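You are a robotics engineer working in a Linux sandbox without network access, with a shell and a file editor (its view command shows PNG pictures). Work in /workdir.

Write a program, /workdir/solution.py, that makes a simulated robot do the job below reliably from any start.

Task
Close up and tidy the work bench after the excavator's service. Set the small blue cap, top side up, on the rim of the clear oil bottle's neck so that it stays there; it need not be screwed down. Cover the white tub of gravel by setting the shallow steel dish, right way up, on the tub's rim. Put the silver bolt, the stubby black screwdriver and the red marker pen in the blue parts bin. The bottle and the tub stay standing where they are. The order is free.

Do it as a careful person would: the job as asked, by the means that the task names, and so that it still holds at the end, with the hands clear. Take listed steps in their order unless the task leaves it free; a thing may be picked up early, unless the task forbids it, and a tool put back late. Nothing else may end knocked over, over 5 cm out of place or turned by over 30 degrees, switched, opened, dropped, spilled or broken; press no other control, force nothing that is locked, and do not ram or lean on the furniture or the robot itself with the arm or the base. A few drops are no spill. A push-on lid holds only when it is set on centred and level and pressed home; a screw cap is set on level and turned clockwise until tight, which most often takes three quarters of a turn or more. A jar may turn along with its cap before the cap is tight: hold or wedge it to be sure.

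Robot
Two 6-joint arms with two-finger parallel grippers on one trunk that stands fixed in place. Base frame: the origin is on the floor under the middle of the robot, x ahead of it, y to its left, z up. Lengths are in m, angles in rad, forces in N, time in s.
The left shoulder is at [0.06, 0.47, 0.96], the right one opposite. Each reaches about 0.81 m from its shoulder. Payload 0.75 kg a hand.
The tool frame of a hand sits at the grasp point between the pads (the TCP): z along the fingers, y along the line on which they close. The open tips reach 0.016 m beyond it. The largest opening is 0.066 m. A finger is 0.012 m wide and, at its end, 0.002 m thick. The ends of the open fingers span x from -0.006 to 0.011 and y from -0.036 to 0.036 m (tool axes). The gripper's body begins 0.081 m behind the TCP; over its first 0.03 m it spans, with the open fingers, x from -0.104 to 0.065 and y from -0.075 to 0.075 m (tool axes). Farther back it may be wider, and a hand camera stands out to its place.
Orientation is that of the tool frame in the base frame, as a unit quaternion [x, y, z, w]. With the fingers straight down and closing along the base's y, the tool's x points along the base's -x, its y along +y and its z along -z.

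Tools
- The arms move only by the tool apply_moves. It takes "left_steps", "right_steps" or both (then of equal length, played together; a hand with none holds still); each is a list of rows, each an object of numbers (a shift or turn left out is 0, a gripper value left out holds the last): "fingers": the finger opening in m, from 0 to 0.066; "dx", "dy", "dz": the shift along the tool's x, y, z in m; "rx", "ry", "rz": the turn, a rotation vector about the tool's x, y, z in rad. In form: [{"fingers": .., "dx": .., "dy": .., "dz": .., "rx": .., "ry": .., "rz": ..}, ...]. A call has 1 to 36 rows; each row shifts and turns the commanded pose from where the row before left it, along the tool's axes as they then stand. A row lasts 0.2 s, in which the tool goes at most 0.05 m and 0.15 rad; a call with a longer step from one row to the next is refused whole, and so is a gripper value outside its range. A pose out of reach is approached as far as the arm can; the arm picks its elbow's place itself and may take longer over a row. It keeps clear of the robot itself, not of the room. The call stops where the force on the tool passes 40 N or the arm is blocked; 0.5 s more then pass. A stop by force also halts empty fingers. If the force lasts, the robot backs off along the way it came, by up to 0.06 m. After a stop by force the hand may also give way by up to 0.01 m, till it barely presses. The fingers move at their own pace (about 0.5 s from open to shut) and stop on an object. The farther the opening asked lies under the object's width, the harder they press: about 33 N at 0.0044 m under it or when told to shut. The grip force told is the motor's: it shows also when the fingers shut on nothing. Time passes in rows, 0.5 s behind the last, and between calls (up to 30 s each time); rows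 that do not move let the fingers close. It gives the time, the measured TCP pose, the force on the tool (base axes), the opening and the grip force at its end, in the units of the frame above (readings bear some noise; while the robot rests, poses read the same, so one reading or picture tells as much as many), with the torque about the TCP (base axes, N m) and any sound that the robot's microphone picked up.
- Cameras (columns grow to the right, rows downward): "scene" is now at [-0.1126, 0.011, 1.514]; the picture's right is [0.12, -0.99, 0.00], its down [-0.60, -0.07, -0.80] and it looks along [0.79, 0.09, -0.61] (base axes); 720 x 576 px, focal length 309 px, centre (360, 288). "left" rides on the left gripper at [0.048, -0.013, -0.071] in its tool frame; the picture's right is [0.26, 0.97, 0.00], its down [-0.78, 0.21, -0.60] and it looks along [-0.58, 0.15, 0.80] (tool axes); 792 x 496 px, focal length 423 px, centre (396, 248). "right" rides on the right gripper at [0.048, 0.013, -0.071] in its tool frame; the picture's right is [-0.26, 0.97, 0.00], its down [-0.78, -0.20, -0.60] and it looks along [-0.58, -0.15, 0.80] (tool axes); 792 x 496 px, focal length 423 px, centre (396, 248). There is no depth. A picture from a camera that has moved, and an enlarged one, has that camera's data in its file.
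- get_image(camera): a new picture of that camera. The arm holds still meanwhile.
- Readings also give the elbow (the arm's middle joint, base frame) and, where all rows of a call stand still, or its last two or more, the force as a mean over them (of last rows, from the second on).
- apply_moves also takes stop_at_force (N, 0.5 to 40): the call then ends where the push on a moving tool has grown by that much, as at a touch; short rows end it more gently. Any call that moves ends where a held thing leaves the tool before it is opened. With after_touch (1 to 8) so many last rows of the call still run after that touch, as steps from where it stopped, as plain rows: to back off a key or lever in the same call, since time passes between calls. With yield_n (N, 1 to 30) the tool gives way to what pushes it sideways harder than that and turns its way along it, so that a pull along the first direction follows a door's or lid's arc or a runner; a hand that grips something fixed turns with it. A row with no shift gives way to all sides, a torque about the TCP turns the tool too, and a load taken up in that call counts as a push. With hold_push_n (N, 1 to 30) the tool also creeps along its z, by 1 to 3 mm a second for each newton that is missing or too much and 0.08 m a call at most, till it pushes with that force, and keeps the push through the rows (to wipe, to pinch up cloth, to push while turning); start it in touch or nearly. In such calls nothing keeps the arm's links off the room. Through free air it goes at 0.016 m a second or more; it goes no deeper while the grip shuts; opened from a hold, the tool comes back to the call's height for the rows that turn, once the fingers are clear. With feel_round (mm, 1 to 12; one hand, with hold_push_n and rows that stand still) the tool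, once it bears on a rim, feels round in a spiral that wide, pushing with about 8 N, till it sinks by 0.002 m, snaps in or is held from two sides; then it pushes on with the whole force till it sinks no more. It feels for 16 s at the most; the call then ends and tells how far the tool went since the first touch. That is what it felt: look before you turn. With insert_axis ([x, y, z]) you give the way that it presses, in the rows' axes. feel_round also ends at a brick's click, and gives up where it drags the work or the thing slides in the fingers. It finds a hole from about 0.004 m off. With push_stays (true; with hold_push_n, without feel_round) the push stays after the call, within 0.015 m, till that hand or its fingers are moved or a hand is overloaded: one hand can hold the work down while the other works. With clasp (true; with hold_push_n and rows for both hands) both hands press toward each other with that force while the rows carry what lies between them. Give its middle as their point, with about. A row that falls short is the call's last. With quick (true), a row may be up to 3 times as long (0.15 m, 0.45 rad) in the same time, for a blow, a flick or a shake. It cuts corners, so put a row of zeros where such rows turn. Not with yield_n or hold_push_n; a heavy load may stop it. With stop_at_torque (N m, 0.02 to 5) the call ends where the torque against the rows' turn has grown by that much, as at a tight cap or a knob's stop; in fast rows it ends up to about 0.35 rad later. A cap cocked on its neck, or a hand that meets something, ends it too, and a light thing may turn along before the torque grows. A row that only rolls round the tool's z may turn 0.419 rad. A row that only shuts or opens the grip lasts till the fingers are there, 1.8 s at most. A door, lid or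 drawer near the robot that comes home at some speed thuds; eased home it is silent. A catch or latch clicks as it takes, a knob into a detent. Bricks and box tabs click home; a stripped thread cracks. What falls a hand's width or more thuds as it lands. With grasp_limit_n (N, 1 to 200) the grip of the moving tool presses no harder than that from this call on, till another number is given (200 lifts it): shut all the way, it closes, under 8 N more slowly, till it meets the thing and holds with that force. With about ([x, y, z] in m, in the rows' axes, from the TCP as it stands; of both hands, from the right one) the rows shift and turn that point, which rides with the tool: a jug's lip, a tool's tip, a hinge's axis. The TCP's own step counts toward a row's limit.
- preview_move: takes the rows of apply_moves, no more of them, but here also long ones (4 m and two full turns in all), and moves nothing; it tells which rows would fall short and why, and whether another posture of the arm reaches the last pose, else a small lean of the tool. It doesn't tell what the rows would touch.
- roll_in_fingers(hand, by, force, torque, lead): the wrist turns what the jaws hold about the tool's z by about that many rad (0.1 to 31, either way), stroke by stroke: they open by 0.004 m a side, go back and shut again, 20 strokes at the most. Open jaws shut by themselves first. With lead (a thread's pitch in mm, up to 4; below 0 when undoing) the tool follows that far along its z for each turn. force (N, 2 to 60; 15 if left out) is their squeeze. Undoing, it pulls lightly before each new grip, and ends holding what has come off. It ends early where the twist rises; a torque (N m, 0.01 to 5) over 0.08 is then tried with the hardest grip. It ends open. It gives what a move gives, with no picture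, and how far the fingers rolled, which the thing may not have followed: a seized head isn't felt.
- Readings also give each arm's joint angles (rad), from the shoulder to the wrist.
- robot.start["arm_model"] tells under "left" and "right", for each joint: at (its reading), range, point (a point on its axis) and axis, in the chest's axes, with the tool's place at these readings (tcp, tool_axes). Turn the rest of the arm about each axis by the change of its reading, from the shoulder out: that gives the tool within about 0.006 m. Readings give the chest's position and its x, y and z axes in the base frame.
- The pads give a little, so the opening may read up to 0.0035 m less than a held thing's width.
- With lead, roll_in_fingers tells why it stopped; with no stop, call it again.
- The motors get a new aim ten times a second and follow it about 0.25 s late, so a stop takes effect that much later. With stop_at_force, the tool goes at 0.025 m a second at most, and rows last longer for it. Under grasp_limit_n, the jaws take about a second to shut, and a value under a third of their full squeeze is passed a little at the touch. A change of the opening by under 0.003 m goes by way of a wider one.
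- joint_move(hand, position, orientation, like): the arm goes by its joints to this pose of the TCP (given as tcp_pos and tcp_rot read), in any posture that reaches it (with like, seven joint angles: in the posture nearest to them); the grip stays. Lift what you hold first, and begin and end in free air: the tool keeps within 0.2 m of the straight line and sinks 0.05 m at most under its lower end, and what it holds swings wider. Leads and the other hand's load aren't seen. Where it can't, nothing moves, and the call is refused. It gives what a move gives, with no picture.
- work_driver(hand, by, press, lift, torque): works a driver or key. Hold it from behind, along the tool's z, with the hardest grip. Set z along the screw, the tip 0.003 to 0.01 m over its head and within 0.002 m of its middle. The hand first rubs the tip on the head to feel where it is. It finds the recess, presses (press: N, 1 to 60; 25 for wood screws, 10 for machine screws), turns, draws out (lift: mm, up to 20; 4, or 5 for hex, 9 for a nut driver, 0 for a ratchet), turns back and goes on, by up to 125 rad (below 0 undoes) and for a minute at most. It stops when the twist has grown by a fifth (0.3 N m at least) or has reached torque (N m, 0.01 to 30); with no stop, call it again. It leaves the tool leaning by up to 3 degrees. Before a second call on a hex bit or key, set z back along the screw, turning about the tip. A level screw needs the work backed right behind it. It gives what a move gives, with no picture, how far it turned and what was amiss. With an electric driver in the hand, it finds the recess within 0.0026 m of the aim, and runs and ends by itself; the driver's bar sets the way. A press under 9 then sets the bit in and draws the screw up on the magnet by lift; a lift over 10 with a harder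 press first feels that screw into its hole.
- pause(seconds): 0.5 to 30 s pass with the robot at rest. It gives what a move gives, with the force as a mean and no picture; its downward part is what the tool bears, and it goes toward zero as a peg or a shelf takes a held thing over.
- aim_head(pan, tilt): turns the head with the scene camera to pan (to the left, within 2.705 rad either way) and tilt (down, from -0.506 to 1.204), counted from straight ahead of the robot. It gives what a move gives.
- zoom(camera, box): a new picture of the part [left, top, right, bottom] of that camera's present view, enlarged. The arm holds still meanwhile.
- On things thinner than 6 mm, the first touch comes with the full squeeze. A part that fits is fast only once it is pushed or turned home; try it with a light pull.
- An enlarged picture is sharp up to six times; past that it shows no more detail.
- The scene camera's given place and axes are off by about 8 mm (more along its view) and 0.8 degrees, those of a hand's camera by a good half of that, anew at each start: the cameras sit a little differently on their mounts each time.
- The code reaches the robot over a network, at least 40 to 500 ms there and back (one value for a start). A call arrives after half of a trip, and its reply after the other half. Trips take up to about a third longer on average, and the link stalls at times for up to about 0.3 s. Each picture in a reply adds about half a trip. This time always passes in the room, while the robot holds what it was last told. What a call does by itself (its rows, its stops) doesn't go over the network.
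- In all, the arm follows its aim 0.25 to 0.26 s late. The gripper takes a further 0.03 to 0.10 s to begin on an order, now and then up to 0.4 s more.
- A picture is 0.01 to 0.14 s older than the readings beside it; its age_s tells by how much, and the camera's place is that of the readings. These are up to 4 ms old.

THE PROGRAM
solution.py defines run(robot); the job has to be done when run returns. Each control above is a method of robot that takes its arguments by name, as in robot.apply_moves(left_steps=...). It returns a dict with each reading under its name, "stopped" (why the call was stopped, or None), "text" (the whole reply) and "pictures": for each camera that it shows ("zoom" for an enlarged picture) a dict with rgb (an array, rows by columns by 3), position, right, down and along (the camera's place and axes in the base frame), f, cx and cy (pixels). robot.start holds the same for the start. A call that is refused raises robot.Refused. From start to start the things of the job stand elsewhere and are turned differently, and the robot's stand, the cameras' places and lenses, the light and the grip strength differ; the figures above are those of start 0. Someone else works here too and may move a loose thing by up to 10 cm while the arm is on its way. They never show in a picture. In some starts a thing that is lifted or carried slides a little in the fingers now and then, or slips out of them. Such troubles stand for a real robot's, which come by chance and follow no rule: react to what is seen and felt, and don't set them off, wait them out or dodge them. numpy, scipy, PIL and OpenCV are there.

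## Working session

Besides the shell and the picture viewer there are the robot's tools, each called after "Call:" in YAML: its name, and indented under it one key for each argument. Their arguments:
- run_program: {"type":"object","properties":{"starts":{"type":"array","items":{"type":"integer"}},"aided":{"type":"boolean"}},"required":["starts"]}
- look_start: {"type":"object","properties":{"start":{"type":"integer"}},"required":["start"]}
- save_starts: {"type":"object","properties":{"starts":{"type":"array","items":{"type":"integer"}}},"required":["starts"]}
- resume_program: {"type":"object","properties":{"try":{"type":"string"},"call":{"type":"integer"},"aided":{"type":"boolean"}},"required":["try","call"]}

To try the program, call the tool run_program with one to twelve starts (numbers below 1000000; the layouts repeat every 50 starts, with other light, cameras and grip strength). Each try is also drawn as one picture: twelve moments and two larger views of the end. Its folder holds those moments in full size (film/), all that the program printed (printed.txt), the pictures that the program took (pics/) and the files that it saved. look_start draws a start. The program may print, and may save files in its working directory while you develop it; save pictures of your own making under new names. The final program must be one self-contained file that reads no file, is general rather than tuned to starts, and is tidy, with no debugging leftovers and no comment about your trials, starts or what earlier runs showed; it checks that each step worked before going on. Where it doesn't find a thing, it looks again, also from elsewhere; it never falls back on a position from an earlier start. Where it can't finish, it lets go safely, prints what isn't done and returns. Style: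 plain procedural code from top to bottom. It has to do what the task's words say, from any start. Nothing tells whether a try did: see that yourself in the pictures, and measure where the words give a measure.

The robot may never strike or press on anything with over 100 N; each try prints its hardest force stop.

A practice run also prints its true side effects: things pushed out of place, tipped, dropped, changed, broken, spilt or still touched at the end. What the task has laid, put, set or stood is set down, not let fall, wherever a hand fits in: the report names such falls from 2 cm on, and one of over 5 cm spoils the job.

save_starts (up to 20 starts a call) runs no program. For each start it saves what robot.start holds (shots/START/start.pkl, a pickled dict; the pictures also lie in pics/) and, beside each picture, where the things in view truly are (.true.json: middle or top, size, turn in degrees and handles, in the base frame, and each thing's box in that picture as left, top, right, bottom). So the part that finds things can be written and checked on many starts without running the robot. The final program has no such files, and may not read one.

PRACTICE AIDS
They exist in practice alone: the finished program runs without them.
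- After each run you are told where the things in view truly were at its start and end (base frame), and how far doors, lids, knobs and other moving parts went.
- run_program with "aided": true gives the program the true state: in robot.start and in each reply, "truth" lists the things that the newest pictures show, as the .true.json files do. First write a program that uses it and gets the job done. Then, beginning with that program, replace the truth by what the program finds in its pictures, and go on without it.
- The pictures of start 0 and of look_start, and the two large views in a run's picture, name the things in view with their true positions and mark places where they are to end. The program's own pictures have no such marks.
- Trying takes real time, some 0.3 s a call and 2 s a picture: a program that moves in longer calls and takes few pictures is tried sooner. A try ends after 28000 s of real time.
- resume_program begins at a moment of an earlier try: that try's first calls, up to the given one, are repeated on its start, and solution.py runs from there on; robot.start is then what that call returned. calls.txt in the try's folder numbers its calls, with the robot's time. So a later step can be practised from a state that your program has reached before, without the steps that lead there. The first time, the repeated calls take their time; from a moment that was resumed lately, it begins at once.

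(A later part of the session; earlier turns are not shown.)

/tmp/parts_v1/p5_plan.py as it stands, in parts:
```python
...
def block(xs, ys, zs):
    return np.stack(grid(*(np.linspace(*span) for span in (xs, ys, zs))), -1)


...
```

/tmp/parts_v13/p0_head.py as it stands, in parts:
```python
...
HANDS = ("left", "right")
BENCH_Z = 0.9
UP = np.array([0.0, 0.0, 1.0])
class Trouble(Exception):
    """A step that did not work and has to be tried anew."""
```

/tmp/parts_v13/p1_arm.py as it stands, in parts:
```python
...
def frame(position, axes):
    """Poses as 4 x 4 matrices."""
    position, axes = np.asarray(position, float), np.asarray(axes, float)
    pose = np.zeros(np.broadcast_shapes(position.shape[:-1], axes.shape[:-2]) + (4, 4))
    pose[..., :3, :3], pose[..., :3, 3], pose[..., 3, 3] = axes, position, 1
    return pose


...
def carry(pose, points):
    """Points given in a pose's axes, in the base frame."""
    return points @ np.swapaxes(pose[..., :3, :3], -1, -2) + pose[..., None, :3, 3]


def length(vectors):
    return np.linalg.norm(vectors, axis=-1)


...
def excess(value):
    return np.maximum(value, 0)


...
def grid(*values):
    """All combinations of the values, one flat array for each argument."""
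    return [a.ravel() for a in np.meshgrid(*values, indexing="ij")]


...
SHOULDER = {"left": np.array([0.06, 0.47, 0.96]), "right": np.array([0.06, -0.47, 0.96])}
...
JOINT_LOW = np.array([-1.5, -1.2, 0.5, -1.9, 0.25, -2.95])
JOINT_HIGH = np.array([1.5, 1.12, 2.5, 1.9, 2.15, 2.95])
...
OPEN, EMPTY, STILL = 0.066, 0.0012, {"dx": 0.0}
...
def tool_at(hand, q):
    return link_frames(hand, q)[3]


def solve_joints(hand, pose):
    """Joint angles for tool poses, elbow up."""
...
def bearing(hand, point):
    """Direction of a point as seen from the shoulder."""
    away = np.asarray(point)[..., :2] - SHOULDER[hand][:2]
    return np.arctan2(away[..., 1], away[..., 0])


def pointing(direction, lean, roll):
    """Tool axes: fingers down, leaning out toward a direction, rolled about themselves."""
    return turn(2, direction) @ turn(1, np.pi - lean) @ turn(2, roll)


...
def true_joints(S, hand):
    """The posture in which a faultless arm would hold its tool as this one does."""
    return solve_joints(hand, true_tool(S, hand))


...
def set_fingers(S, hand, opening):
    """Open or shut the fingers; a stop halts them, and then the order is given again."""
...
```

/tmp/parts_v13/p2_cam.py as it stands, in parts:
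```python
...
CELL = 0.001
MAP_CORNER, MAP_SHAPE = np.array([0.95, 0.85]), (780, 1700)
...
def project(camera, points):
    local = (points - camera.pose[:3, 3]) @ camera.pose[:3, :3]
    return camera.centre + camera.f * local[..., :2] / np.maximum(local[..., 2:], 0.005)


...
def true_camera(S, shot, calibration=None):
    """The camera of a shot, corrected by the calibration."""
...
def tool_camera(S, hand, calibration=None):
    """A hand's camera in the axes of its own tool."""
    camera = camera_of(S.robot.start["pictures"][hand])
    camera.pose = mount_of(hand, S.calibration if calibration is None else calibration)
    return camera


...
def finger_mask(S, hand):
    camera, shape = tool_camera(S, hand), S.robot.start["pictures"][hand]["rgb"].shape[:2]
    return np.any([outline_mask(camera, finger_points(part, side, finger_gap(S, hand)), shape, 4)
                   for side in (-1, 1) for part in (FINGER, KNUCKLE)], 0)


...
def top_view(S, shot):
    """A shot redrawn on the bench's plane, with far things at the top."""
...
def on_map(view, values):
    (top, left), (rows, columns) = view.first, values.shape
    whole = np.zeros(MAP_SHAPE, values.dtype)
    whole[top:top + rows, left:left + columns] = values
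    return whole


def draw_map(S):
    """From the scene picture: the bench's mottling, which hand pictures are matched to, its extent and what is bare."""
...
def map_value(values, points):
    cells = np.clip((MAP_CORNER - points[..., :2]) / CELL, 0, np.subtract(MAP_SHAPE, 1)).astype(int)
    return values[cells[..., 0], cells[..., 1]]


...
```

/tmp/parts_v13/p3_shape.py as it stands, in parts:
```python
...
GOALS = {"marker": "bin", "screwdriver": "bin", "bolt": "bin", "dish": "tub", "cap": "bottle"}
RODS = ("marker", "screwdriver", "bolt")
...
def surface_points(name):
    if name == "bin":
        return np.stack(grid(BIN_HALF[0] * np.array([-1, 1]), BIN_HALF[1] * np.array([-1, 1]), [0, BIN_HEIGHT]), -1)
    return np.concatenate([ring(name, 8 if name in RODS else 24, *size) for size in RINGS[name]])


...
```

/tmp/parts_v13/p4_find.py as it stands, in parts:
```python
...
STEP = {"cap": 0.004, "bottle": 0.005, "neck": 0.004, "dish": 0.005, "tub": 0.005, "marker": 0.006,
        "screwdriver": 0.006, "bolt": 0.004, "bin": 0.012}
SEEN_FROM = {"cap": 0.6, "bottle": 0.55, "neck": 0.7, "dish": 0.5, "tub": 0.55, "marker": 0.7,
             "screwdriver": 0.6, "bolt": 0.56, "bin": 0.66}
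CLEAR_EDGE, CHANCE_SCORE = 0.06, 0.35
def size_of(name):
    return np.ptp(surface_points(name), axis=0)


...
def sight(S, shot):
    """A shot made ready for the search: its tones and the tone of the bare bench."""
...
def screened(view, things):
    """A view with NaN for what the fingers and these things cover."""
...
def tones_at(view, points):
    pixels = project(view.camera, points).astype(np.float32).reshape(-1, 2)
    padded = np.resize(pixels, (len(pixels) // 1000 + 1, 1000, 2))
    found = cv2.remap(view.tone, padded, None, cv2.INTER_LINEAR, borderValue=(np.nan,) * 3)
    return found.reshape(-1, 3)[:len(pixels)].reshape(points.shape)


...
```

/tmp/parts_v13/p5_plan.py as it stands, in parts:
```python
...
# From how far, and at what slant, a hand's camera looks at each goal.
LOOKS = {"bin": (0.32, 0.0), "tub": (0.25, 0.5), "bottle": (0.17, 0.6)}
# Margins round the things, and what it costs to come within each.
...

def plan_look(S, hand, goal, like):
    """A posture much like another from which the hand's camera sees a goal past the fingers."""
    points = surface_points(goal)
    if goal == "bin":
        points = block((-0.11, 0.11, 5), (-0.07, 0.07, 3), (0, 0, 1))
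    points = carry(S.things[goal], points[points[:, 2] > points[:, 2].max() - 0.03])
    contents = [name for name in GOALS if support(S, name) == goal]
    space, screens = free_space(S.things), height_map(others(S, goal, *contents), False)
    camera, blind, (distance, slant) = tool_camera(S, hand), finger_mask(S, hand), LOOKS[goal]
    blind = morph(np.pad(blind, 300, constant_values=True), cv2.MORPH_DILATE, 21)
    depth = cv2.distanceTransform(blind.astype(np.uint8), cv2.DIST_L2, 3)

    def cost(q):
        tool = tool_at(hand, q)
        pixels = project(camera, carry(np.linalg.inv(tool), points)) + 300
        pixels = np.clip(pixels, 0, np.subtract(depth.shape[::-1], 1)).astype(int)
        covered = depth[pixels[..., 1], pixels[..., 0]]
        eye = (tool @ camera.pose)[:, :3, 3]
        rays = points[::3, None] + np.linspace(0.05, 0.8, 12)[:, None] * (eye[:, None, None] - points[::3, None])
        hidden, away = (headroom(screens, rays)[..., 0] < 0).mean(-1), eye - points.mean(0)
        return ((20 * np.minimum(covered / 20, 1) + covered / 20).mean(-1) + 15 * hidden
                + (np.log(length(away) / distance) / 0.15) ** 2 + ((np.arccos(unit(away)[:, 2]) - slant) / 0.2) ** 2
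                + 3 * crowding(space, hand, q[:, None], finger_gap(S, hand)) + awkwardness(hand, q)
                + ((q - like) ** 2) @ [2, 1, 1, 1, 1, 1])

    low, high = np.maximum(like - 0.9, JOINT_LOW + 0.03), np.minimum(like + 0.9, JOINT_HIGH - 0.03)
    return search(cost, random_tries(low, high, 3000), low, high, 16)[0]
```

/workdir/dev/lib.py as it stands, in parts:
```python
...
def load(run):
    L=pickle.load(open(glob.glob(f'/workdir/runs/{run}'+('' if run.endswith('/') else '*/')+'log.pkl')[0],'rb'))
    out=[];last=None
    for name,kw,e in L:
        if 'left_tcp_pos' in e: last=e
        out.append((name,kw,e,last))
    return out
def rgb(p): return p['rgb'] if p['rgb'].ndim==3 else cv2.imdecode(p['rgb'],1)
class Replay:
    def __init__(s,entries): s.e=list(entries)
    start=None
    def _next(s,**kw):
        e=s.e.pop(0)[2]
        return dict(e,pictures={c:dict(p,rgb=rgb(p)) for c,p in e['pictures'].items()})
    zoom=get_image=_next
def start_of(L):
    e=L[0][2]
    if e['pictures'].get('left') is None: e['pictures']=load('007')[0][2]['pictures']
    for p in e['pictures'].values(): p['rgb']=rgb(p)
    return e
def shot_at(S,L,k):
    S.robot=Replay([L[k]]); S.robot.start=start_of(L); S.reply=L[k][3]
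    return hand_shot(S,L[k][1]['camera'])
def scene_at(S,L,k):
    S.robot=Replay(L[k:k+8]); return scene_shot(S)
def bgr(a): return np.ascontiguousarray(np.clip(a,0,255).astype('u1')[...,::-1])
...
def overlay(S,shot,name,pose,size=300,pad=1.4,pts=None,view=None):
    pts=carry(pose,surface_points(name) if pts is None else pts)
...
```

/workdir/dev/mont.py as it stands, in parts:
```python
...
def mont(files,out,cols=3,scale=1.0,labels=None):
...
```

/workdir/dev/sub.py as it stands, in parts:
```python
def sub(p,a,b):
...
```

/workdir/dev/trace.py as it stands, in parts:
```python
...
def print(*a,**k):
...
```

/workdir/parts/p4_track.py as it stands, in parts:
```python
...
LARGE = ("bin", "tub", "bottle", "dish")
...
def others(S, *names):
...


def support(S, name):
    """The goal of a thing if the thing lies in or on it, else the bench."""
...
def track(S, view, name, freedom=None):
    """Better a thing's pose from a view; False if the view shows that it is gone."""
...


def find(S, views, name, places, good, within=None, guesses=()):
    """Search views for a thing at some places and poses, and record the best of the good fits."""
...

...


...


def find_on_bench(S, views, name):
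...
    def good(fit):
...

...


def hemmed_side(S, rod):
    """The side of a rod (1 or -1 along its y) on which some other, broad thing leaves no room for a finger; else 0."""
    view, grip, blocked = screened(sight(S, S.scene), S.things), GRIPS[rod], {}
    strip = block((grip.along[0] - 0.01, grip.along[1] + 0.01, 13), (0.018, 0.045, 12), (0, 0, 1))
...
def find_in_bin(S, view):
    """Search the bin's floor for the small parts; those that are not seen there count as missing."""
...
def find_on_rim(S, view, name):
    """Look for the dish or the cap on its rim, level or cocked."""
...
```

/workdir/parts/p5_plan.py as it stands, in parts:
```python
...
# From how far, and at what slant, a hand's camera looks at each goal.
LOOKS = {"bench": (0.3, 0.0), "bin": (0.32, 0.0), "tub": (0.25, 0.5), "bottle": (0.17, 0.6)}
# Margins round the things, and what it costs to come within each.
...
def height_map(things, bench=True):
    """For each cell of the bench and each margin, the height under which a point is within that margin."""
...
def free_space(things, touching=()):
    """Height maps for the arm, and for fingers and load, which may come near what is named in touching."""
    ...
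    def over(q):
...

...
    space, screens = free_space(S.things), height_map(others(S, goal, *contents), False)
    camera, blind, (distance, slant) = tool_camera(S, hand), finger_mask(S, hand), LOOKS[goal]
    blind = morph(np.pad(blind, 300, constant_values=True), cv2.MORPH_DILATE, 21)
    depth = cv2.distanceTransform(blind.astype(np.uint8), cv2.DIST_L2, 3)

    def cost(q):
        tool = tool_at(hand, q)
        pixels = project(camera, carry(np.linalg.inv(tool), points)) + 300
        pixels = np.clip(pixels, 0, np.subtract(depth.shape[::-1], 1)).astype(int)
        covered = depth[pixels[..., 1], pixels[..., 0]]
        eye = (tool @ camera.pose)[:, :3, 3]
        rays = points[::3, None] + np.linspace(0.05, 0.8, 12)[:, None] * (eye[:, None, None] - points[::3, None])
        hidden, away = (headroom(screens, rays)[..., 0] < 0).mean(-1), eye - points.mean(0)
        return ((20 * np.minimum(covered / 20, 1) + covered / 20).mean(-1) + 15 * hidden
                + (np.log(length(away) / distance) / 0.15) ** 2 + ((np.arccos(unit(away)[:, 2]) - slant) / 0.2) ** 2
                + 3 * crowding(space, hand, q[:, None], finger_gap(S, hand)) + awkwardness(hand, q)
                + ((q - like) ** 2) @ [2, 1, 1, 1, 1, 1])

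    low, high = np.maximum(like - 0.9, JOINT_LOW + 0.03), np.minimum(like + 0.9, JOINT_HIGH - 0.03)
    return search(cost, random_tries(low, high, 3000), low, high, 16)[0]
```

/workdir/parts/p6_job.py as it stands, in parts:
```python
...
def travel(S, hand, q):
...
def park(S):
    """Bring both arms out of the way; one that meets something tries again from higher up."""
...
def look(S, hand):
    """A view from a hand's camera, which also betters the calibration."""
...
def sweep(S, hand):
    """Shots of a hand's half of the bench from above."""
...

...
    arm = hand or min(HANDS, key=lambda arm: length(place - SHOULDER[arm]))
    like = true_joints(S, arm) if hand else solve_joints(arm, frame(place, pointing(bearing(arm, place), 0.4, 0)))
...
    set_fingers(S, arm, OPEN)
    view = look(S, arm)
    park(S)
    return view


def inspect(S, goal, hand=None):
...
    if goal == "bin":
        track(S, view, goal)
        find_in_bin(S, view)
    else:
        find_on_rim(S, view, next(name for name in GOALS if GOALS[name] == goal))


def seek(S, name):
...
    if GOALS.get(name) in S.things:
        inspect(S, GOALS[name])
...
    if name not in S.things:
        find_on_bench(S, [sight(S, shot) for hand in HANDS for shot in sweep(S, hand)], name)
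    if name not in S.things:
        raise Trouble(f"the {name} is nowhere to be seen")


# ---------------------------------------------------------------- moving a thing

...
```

View /workdir/view/m.png

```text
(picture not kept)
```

```bash
cd /workdir && diff -r parts /tmp/parts_v13 && echo same && python3 - <<'E'
exec(open('/workdir/dev/sub.py').read())
sub('parts/p4_track.py','''def find_on_bench(S, views, name):
    """Search the front part of the bench, where the arms reach, for a thing."""
    places = np.stack(grid(np.arange(0.2, 0.85, STEP[name]), np.arange(-0.75, 0.65, STEP[name]), [BENCH_Z]), -1)
    depth = 0.45 if name in LARGE else 0.4
    places = places[map_value(S.map.bench, places) & ~map_value(S.map.bench, places - [depth, 0, 0])]

    def good(fit):
        clearer = 0 if name in LARGE or fit.on_bench > 0.65 else 0.1 if fit.on_bench > 0.35 else np.inf
        return fit.share > 0.65 and fit.score > SEEN_FROM[name] + clearer

    return find(S, views, name, places, good)
''','''def bench_places(S, step, depth):
    """Places on the front part of the bench, where the arms reach."""
    places = np.stack(grid(np.arange(0.2, 0.85, step), np.arange(-0.75, 0.78, step), [BENCH_Z]), -1)
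    return places[map_value(S.map.bench, places) & ~map_value(S.map.bench, places - [depth, 0, 0])]


def hidden_places(S):
    """The places on the bench that the large things hide from the scene camera."""
    places, camera = bench_places(S, 0.025, 0.38), true_camera(S, S.scene)
    hidden, free = np.zeros(len(places), bool), np.ones(len(places), bool)
    for name, pose in others(S, "cap", *RODS).items():
        hull = cv2.convexHull(np.float32(project(camera, carry(pose, surface_points(name)))))
        hidden |= [cv2.pointPolygonTest(hull, tuple(pixel), False) > 0 for pixel in project(camera, places)]
        free &= (np.abs(carry(np.linalg.inv(pose), places)) > size_of(name) / 2 + 0.005)[:, :2].any(1)
    return places[hidden & free]


def find_on_bench(S, views, name):
    """Search the bench for a thing; one that is half hidden or lies against something else must show more clearly."""
    def good(fit):
        plain = min(fit.share, 1 if name in LARGE else fit.on_bench)
        return plain > 0.35 and fit.score > SEEN_FROM[name] + 0.7 * excess(0.65 - plain) + 0.04 * (plain < 0.65)

    return find(S, views, name, bench_places(S, STEP[name], 0.45 if name in LARGE else 0.4), good)
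''')
sub('parts/p5_plan.py','''def plan_look(S, hand, goal, like):
    """A posture much like another from which the hand's camera sees a goal past the fingers."""
    points = surface_points(goal)
    if goal == "bin":
        points = block((-0.11, 0.11, 5), (-0.07, 0.07, 3), (0, 0, 1))
    points = carry(S.things[goal], points[points[:, 2] > points[:, 2].max() - 0.03])
    contents = [name for name in GOALS if support(S, name) == goal]
    space, screens = free_space(S.things), height_map(others(S, goal, *contents), False)
''','''def plan_look(S, hand, goal, points, like):
    """A posture much like another from which the hand's camera sees some points of a goal past the fingers."""
    contents = [name for name in GOALS if support(S, name) == GOALS[name] == goal]
    space, screens = free_space(S.things), height_map(others(S, goal, *contents), False)
''')
sub('parts/p5_plan.py','LOOKS = {"bin": (0.32, 0.0),','LOOKS = {"bench": (0.3, 0.0), "bin": (0.32, 0.0),')
s=open('parts/p6_job.py').read()
a=s.index('def inspect'); b=s.index('# ---------------------------------------------------------------- moving a thing')
s=s[:a]+'''def look_at(S, goal, points, hand=None):
    """A close view of some points of a goal or the bench, from a hand that is there already or else the nearer one."""
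    place = points.mean(0) + 0.15 * UP
    arm = hand or min(HANDS, key=lambda arm: length(place - SHOULDER[arm]))
    like = true_joints(S, arm) if hand else solve_joints(arm, frame(place, pointing(bearing(arm, place), 0.4, 0)))
    travel(S, arm, plan_look(S, arm, goal, points, np.clip(like, JOINT_LOW, JOINT_HIGH)))
    set_fingers(S, arm, OPEN)
    view = look(S, arm)
    park(S)
    return view


def inspect(S, goal, hand=None):
    """Look from close by at what lies in or on a goal."""
    points = block((-0.11, 0.11, 5), (-0.07, 0.07, 3), (0, 0, 1)) if goal == "bin" else surface_points(goal)
    view = look_at(S, goal, carry(S.things[goal], points[points[:, 2] > points[:, 2].max() - 0.03]), hand)
    if goal == "bin":
        track(S, view, goal)
        find_in_bin(S, view)
    else:
        find_on_rim(S, view, next(name for name in GOALS if GOALS[name] == goal))


def seek(S, name):
    """Look for a thing that the scene camera does not show: at its goal, behind the large things and all over."""
    if GOALS.get(name) in S.things:
        inspect(S, GOALS[name])
    hidden = hidden_places(S)
    while name not in S.things and len(hidden):
        patch = max(length(hidden - hidden[:, None]) < 0.11, key=np.sum)
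        find_on_bench(S, [look_at(S, "bench", hidden[patch])], name)
        hidden = hidden[~patch]
    if name not in S.things:
        find_on_bench(S, [sight(S, shot) for hand in HANDS for shot in sweep(S, hand)], name)
    if name not in S.things:
        raise Trouble(f"the {name} is nowhere to be seen")


'''+s[b:]
open('parts/p6_job.py','w').write(s)
E
cat > dev/hidtest.py <<'E'
exec(open('/workdir/dev/lib.py').read())
import time
ims=[]
for run in sys.argv[1:]:
    run+='/'; L=load(run); st=pickle.load(open(f'/workdir/runs/{run}states.pkl','rb')); k=sorted(st)[0]
    S=SimpleNamespace(**pickle.loads(st[k])); S.scene=scene_at(S,L,k-7); draw_map(S); S.robot.start=start_of(L); S.reply=L[k][3]
    v=top_view(S,S.scene); im=bgr(np.stack([on_map(v,v.rgb[...,c]) for c in range(3)],-1))
    hidden=hidden_places(S); px=lambda P:((MAP_CORNER-P[:,:2])/CELL)[:,::-1].astype(int); i=0
    while len(hidden):
        patch = max(length(hidden - hidden[:, None]) < 0.11, key=np.sum); points=hidden[patch]; hidden=hidden[~patch]
        place = points.mean(0) + 0.15 * UP
        arm = min(HANDS, key=lambda arm: length(place - SHOULDER[arm]))
        like = solve_joints(arm, frame(place, pointing(bearing(arm, place), 0.4, 0))); t=time.time()
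        q=plan_look(S, arm, 'bench', points, np.clip(like, JOINT_LOW, JOINT_HIGH)); tool=tool_at(arm,q); cam=tool_camera(S,arm); cam.pose=tool@cam.pose
        view=screened(SimpleNamespace(camera=cam,seen=~finger_mask(S,arm),tone=np.zeros(finger_mask(S,arm).shape+(3,),'f4')),S.things)
        ok=np.isfinite(tones_at(view,points)[:,0]); col=[(0,255,0),(0,255,255),(255,255,0),(255,0,255),(255,255,255)][i%5]; i+=1
        print(run,arm,len(points),'seen %.2f'%ok.mean(),'tcp',tool[:3,3].round(2),'dist %.2f'%length(cam.pose[:3,3]-points.mean(0)),'q',q.round(2),'%.1fs'%(time.time()-t))
        for p,o in zip(px(points),ok): cv2.circle(im,tuple(p),6,col if o else (0,0,255),-1)
        cv2.circle(im,tuple(px(cam.pose[None,:3,3])[0]),14,col,3)
    ims.append(im)
mont(ims,'/workdir/view/m.png',2,0.42,sys.argv[1:])
E
python3 dev/hidtest.py 040_start194 040_start192 040_start195 038_start189
```

```text
same
040_start194/ left 44 seen 0.89 tcp [0.58 0.55 1.1 ] dist 0.30 q [ 0.3   0.5   0.79 -0.41  1.64 -0.9 ] 0.3s
040_start194/ right 26 seen 1.00 tcp [ 0.49 -0.24  1.1 ] dist 0.29 q [0.33 0.29 1.12 0.41 1.51 0.89] 0.2s
040_start194/ left 19 seen 1.00 tcp [0.57 0.08 1.12] dist 0.30 q [-0.44  0.66  0.71 -0.84  1.15 -0.75] 0.2s
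040_start194/ left 13 seen 0.69 tcp [0.66 0.23 1.13] dist 0.31 q [-0.21  0.6   0.78 -0.73  1.02 -0.78] 0.3s
040_start194/ left 10 seen 0.70 tcp [0.71 0.39 1.13] dist 0.29 q [ 0.03  0.62  0.71 -0.62  1.06 -0.9 ] 0.2s
040_start194/ left 7 seen 1.00 tcp [0.54 0.54 1.12] dist 0.29 q [ 0.28  0.21  1.18 -0.32  1.39 -0.9 ] 0.2s
040_start194/ right 1 seen 1.00 tcp [ 0.67 -0.3   1.13] dist 0.29 q [0.17 0.54 0.78 0.39 1.07 0.85] 0.3s
040_start192/ left 47 seen 1.00 tcp [0.5  0.26 1.09] dist 0.28 q [-0.29  0.45  0.88 -0.41  1.76 -0.65] 0.3s
040_start192/ right 17 seen 0.88 tcp [ 0.43 -0.32  1.11] dist 0.30 q [0.17 0.04 1.43 0.42 1.59 0.54] 0.3s
040_start192/ left 15 seen 1.00 tcp [0.34 0.27 1.12] dist 0.30 q [-0.33 -0.04  1.51 -0.49  1.73 -0.55] 0.3s
040_start192/ right 15 seen 1.00 tcp [ 0.58 -0.42  1.1 ] dist 0.29 q [-0.06  0.46  0.86  0.44  1.59  0.85] 0.3s
040_start192/ right 6 seen 1.00 tcp [ 0.61 -0.08  1.12] dist 0.29 q [0.5  0.61 0.78 0.56 0.86 0.9 ] 0.3s
040_start192/ left 3 seen 1.00 tcp [0.62 0.17 1.13] dist 0.29 q [-0.35  0.56  0.76 -0.53  1.11 -0.84] 0.2s
040_start195/ left 34 seen 1.00 tcp [0.56 0.52 1.11] dist 0.30 q [ 0.22  0.38  0.92 -0.32  1.64 -0.77] 0.3s
040_start195/ right 24 seen 0.92 tcp [ 0.42 -0.27  1.11] dist 0.29 q [0.3  0.14 1.29 0.4  1.67 0.72] 0.3s
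040_start195/ right 12 seen 1.00 tcp [ 0.47 -0.1   1.12] dist 0.29 q [0.57 0.45 0.84 0.47 1.45 0.77] 0.3s
040_start195/ left 9 seen 0.89 tcp [0.59 0.19 1.13] dist 0.30 q [-0.34  0.44  0.94 -0.53  1.09 -0.69] 0.3s
038_start189/ left 52 seen 0.90 tcp [0.58 0.37 1.11] dist 0.31 q [ 0.01  0.51  0.77 -0.54  1.66 -0.85] 0.4s
038_start189/ right 27 seen 0.93 tcp [ 0.55 -0.43  1.11] dist 0.29 q [-0.11  0.41  0.93  0.5   1.71  0.77] 0.3s
038_start189/ left 26 seen 0.88 tcp [0.5  0.41 1.12] dist 0.29 q [ 0.07  0.28  1.07 -0.46  1.76 -0.77] 0.3s
038_start189/ right 18 seen 1.00 tcp [ 0.53 -0.12  1.11] dist 0.29 q [0.52 0.52 0.77 0.37 1.35 0.9 ] 0.2s
038_start189/ left 7 seen 1.00 tcp [0.66 0.18 1.14] dist 0.31 q [-0.28  0.67  0.66 -0.75  0.99 -0.68] 0.2s
038_start189/ right 5 seen 1.00 tcp [ 0.69 -0.51  1.13] dist 0.29 q [-0.2   0.57  0.75  0.5   1.09  0.9 ] 0.2s
038_start189/ left 3 seen 1.00 tcp [0.63 0.23 1.14] dist 0.29 q [-0.28  0.49  0.84 -0.44  1.09 -0.89] 0.2s
038_start189/ left 2 seen 1.00 tcp [0.7  0.45 1.14] dist 0.29 q [ 0.08  0.55  0.75 -0.43  1.03 -0.84] 0.2s
038_start189/ left 1 seen 1.00 tcp [0.41 0.36 1.13] dist 0.29 q [-0.11 -0.05  1.43 -0.36  1.65 -0.21] 0.2s
038_start189/ left 1 seen 1.00 tcp [0.66 0.09 1.15] dist 0.32 q [-0.47  0.69  0.68 -0.6   0.63 -0.86] 0.2s
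```

View /workdir/view/m.png

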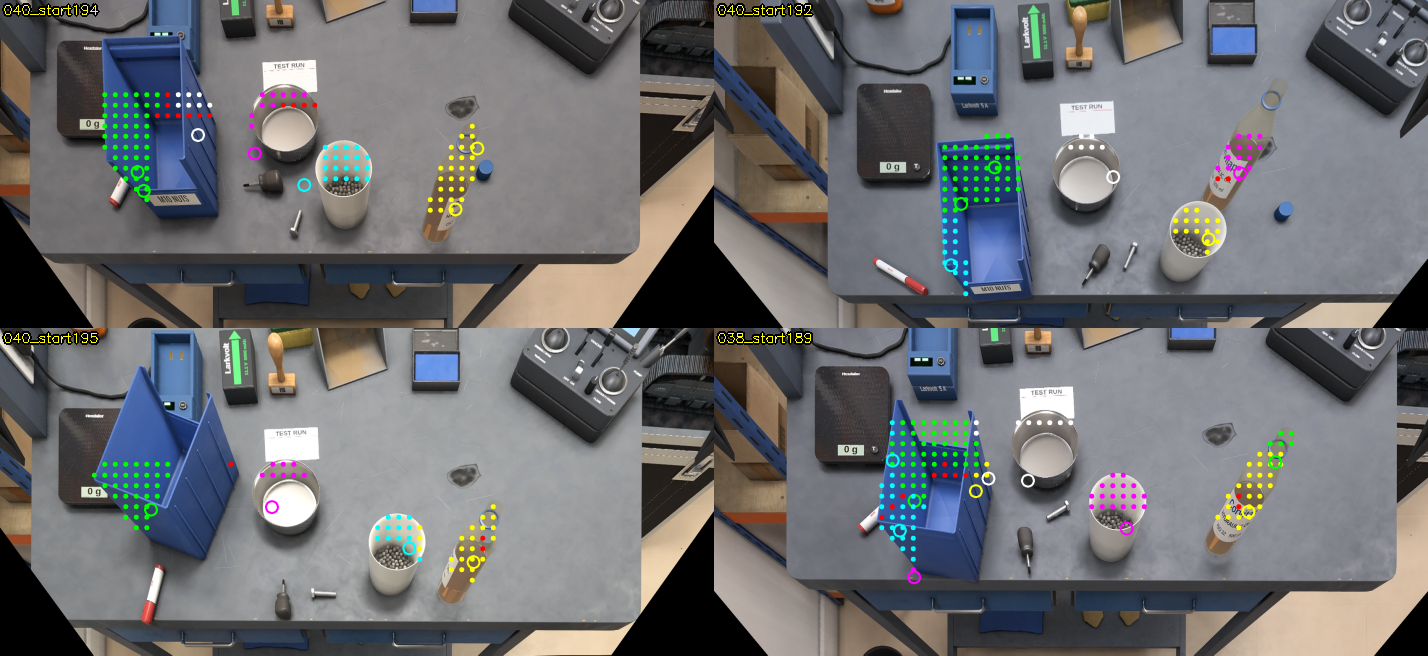

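```bash
cd /workdir && python3 - <<'E'
exec(open('/workdir/dev/sub.py').read())
sub('parts/p4_track.py','''        plain = min(fit.share, 1 if name in LARGE else fit.on_bench)
        return plain > 0.35 and fit.score > SEEN_FROM[name] + 0.7 * excess(0.65 - plain) + 0.04 * (plain < 0.65)
''','''        on_bench = 1 if name in LARGE else fit.on_bench
        least = SEEN_FROM[name] + 0.1 * (on_bench < 0.65)
        return min(on_bench, fit.share) > 0.35 and fit.score > least and fit.merit > 0.65 * (least - CHANCE_SCORE)
''')
sub('parts/p6_job.py','''    view = look(S, arm)
    park(S)
    return view
''','''    return look(S, arm)
''')
sub('parts/p6_job.py','''        find_on_rim(S, view, next(name for name in GOALS if GOALS[name] == goal))
''','''        find_on_rim(S, view, next(name for name in GOALS if GOALS[name] == goal))
    park(S)
''')
sub('parts/p6_job.py','''    while name not in S.things and len(hidden):''','''    while name not in S.things and len(hidden) > 4:''')
sub('parts/p6_job.py','''        hidden = hidden[~patch]
''','''        hidden = hidden[~patch]
        park(S)
''')
E
cat > dev/falsetest.py <<'E'
exec(open('/workdir/dev/lib.py').read())
import time
part=int(sys.argv[1]); t0=time.time(); n=0
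_o=others
def others(S,*names): return dict(S.things)
for d in sorted(glob.glob('/workdir/runs/03[0-8]*/states.pkl')+glob.glob('/workdir/runs/040*/states.pkl'))[::-1][part::2]:
    if not os.path.exists(d.replace('states','log')) or time.time()-t0>float(sys.argv[2]): continue
    run=d.split('/')[-2]+'/'; L=load(run); st=pickle.load(open(d,'rb')); ks=sorted(st)
    if not ks: continue
    S=SimpleNamespace(**pickle.loads(st[ks[0]])); S.scene=scene_at(S,L,ks[0]-7); draw_map(S); n+=1
    if len(S.things)<8: continue
    shots=[(k,shot_at(S,L,k)) for k in range(ks[0]) if L[k][0]=='get_image']+[(ks[0],S.scene)]
    for k,shot in shots:
        view=sight(S,shot)
        for name in RODS+('cap',):
            keep=dict(S.things); fits=[]; _f=find
            def find(S,views,name,places,good,*a): return _f(S,views,name,places,lambda f:good(f) and fits.append(f),*a)
            find_on_bench(S,[view],name); find=_f
            for f in fits[:1]:
                print(run,k,shot.hand,name,'%.2f/%.2f/%.2f'%(f.score,f.share,f.on_bench),f.pose[:2,3].round(2),'OLD TOO' if min(f.share,f.on_bench)>.65 else '',flush=True)
                cv2.imwrite(f'/tmp/false_{run[:-1]}_{k}_{name}.png',overlay(S,shot,name,f.pose,200,2.0,view=screened(view,S.things)))
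print('runs',n)
E
rm -f /tmp/false_*; (python3 dev/falsetest.py 0 480 > /tmp/h0.txt 2>&1 & python3 dev/falsetest.py 1 480 > /tmp/h1.txt 2>&1; wait); cat /tmp/h0.txt /tmp/h1.txt | head -80
```

```text
038_start145/ 21 left bolt 0.73/0.39/0.91 [0.25 0.37] 
runs 13
038_start189/ 15 left bolt 0.66/0.52/0.98 [0.68 0.43] 
038_start140/ 15 left bolt 0.68/0.47/0.80 [0.44 0.31] 
runs 13
```

```bash
cd /workdir && python3 - <<'E'
exec(open('/workdir/dev/lib.py').read())
fs=sorted(glob.glob('/tmp/false_*'))
mont([cv2.imread(f) for f in fs],'/workdir/view/m.png',3,1.5,[f[11:-4] for f in fs])
E
```

```text
(no output)
```

View /workdir/view/m.png

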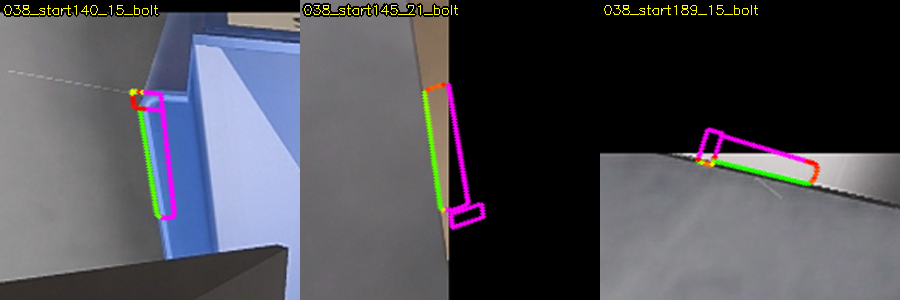

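```bash
cd /workdir && python3 - <<'E'
exec(open('/workdir/dev/sub.py').read())
sub('parts/p4_track.py','''    """Search the bench for a thing; one that is half hidden or lies against something else must show more clearly."""
    def good(fit):
        on_bench = 1 if name in LARGE else fit.on_bench
        least = SEEN_FROM[name] + 0.1 * (on_bench < 0.65)
        return min(on_bench, fit.share) > 0.35 and fit.score > least and fit.merit > 0.65 * (least - CHANCE_SCORE)
''','''    """Search the bench for a thing.

    It has to show more clearly if it lies against something else, and so has the marker if it is half hidden."""
    def good(fit):
        on_bench = 1 if name in LARGE else fit.on_bench
        in_sight = on_bench > 0.35 and fit.share > (0.4 if name == "marker" else 0.65)
        return in_sight and fit.score > SEEN_FROM[name] + 0.1 * (min(on_bench, fit.share) < 0.65)
''')
E
cat > dev/blind.py <<'E'
# forces the search behind the large things: the calibration's views are withheld
_cal=calibrate
def calibrate(S): _cal(S); return []
E
grep -n "plan_look\|inspect" dev/trace.py; dev/build.sh dev/dbg.py dev/trace.py dev/blind.py; awk 'length>120' parts/*
```

```text
2000 solution.py
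```

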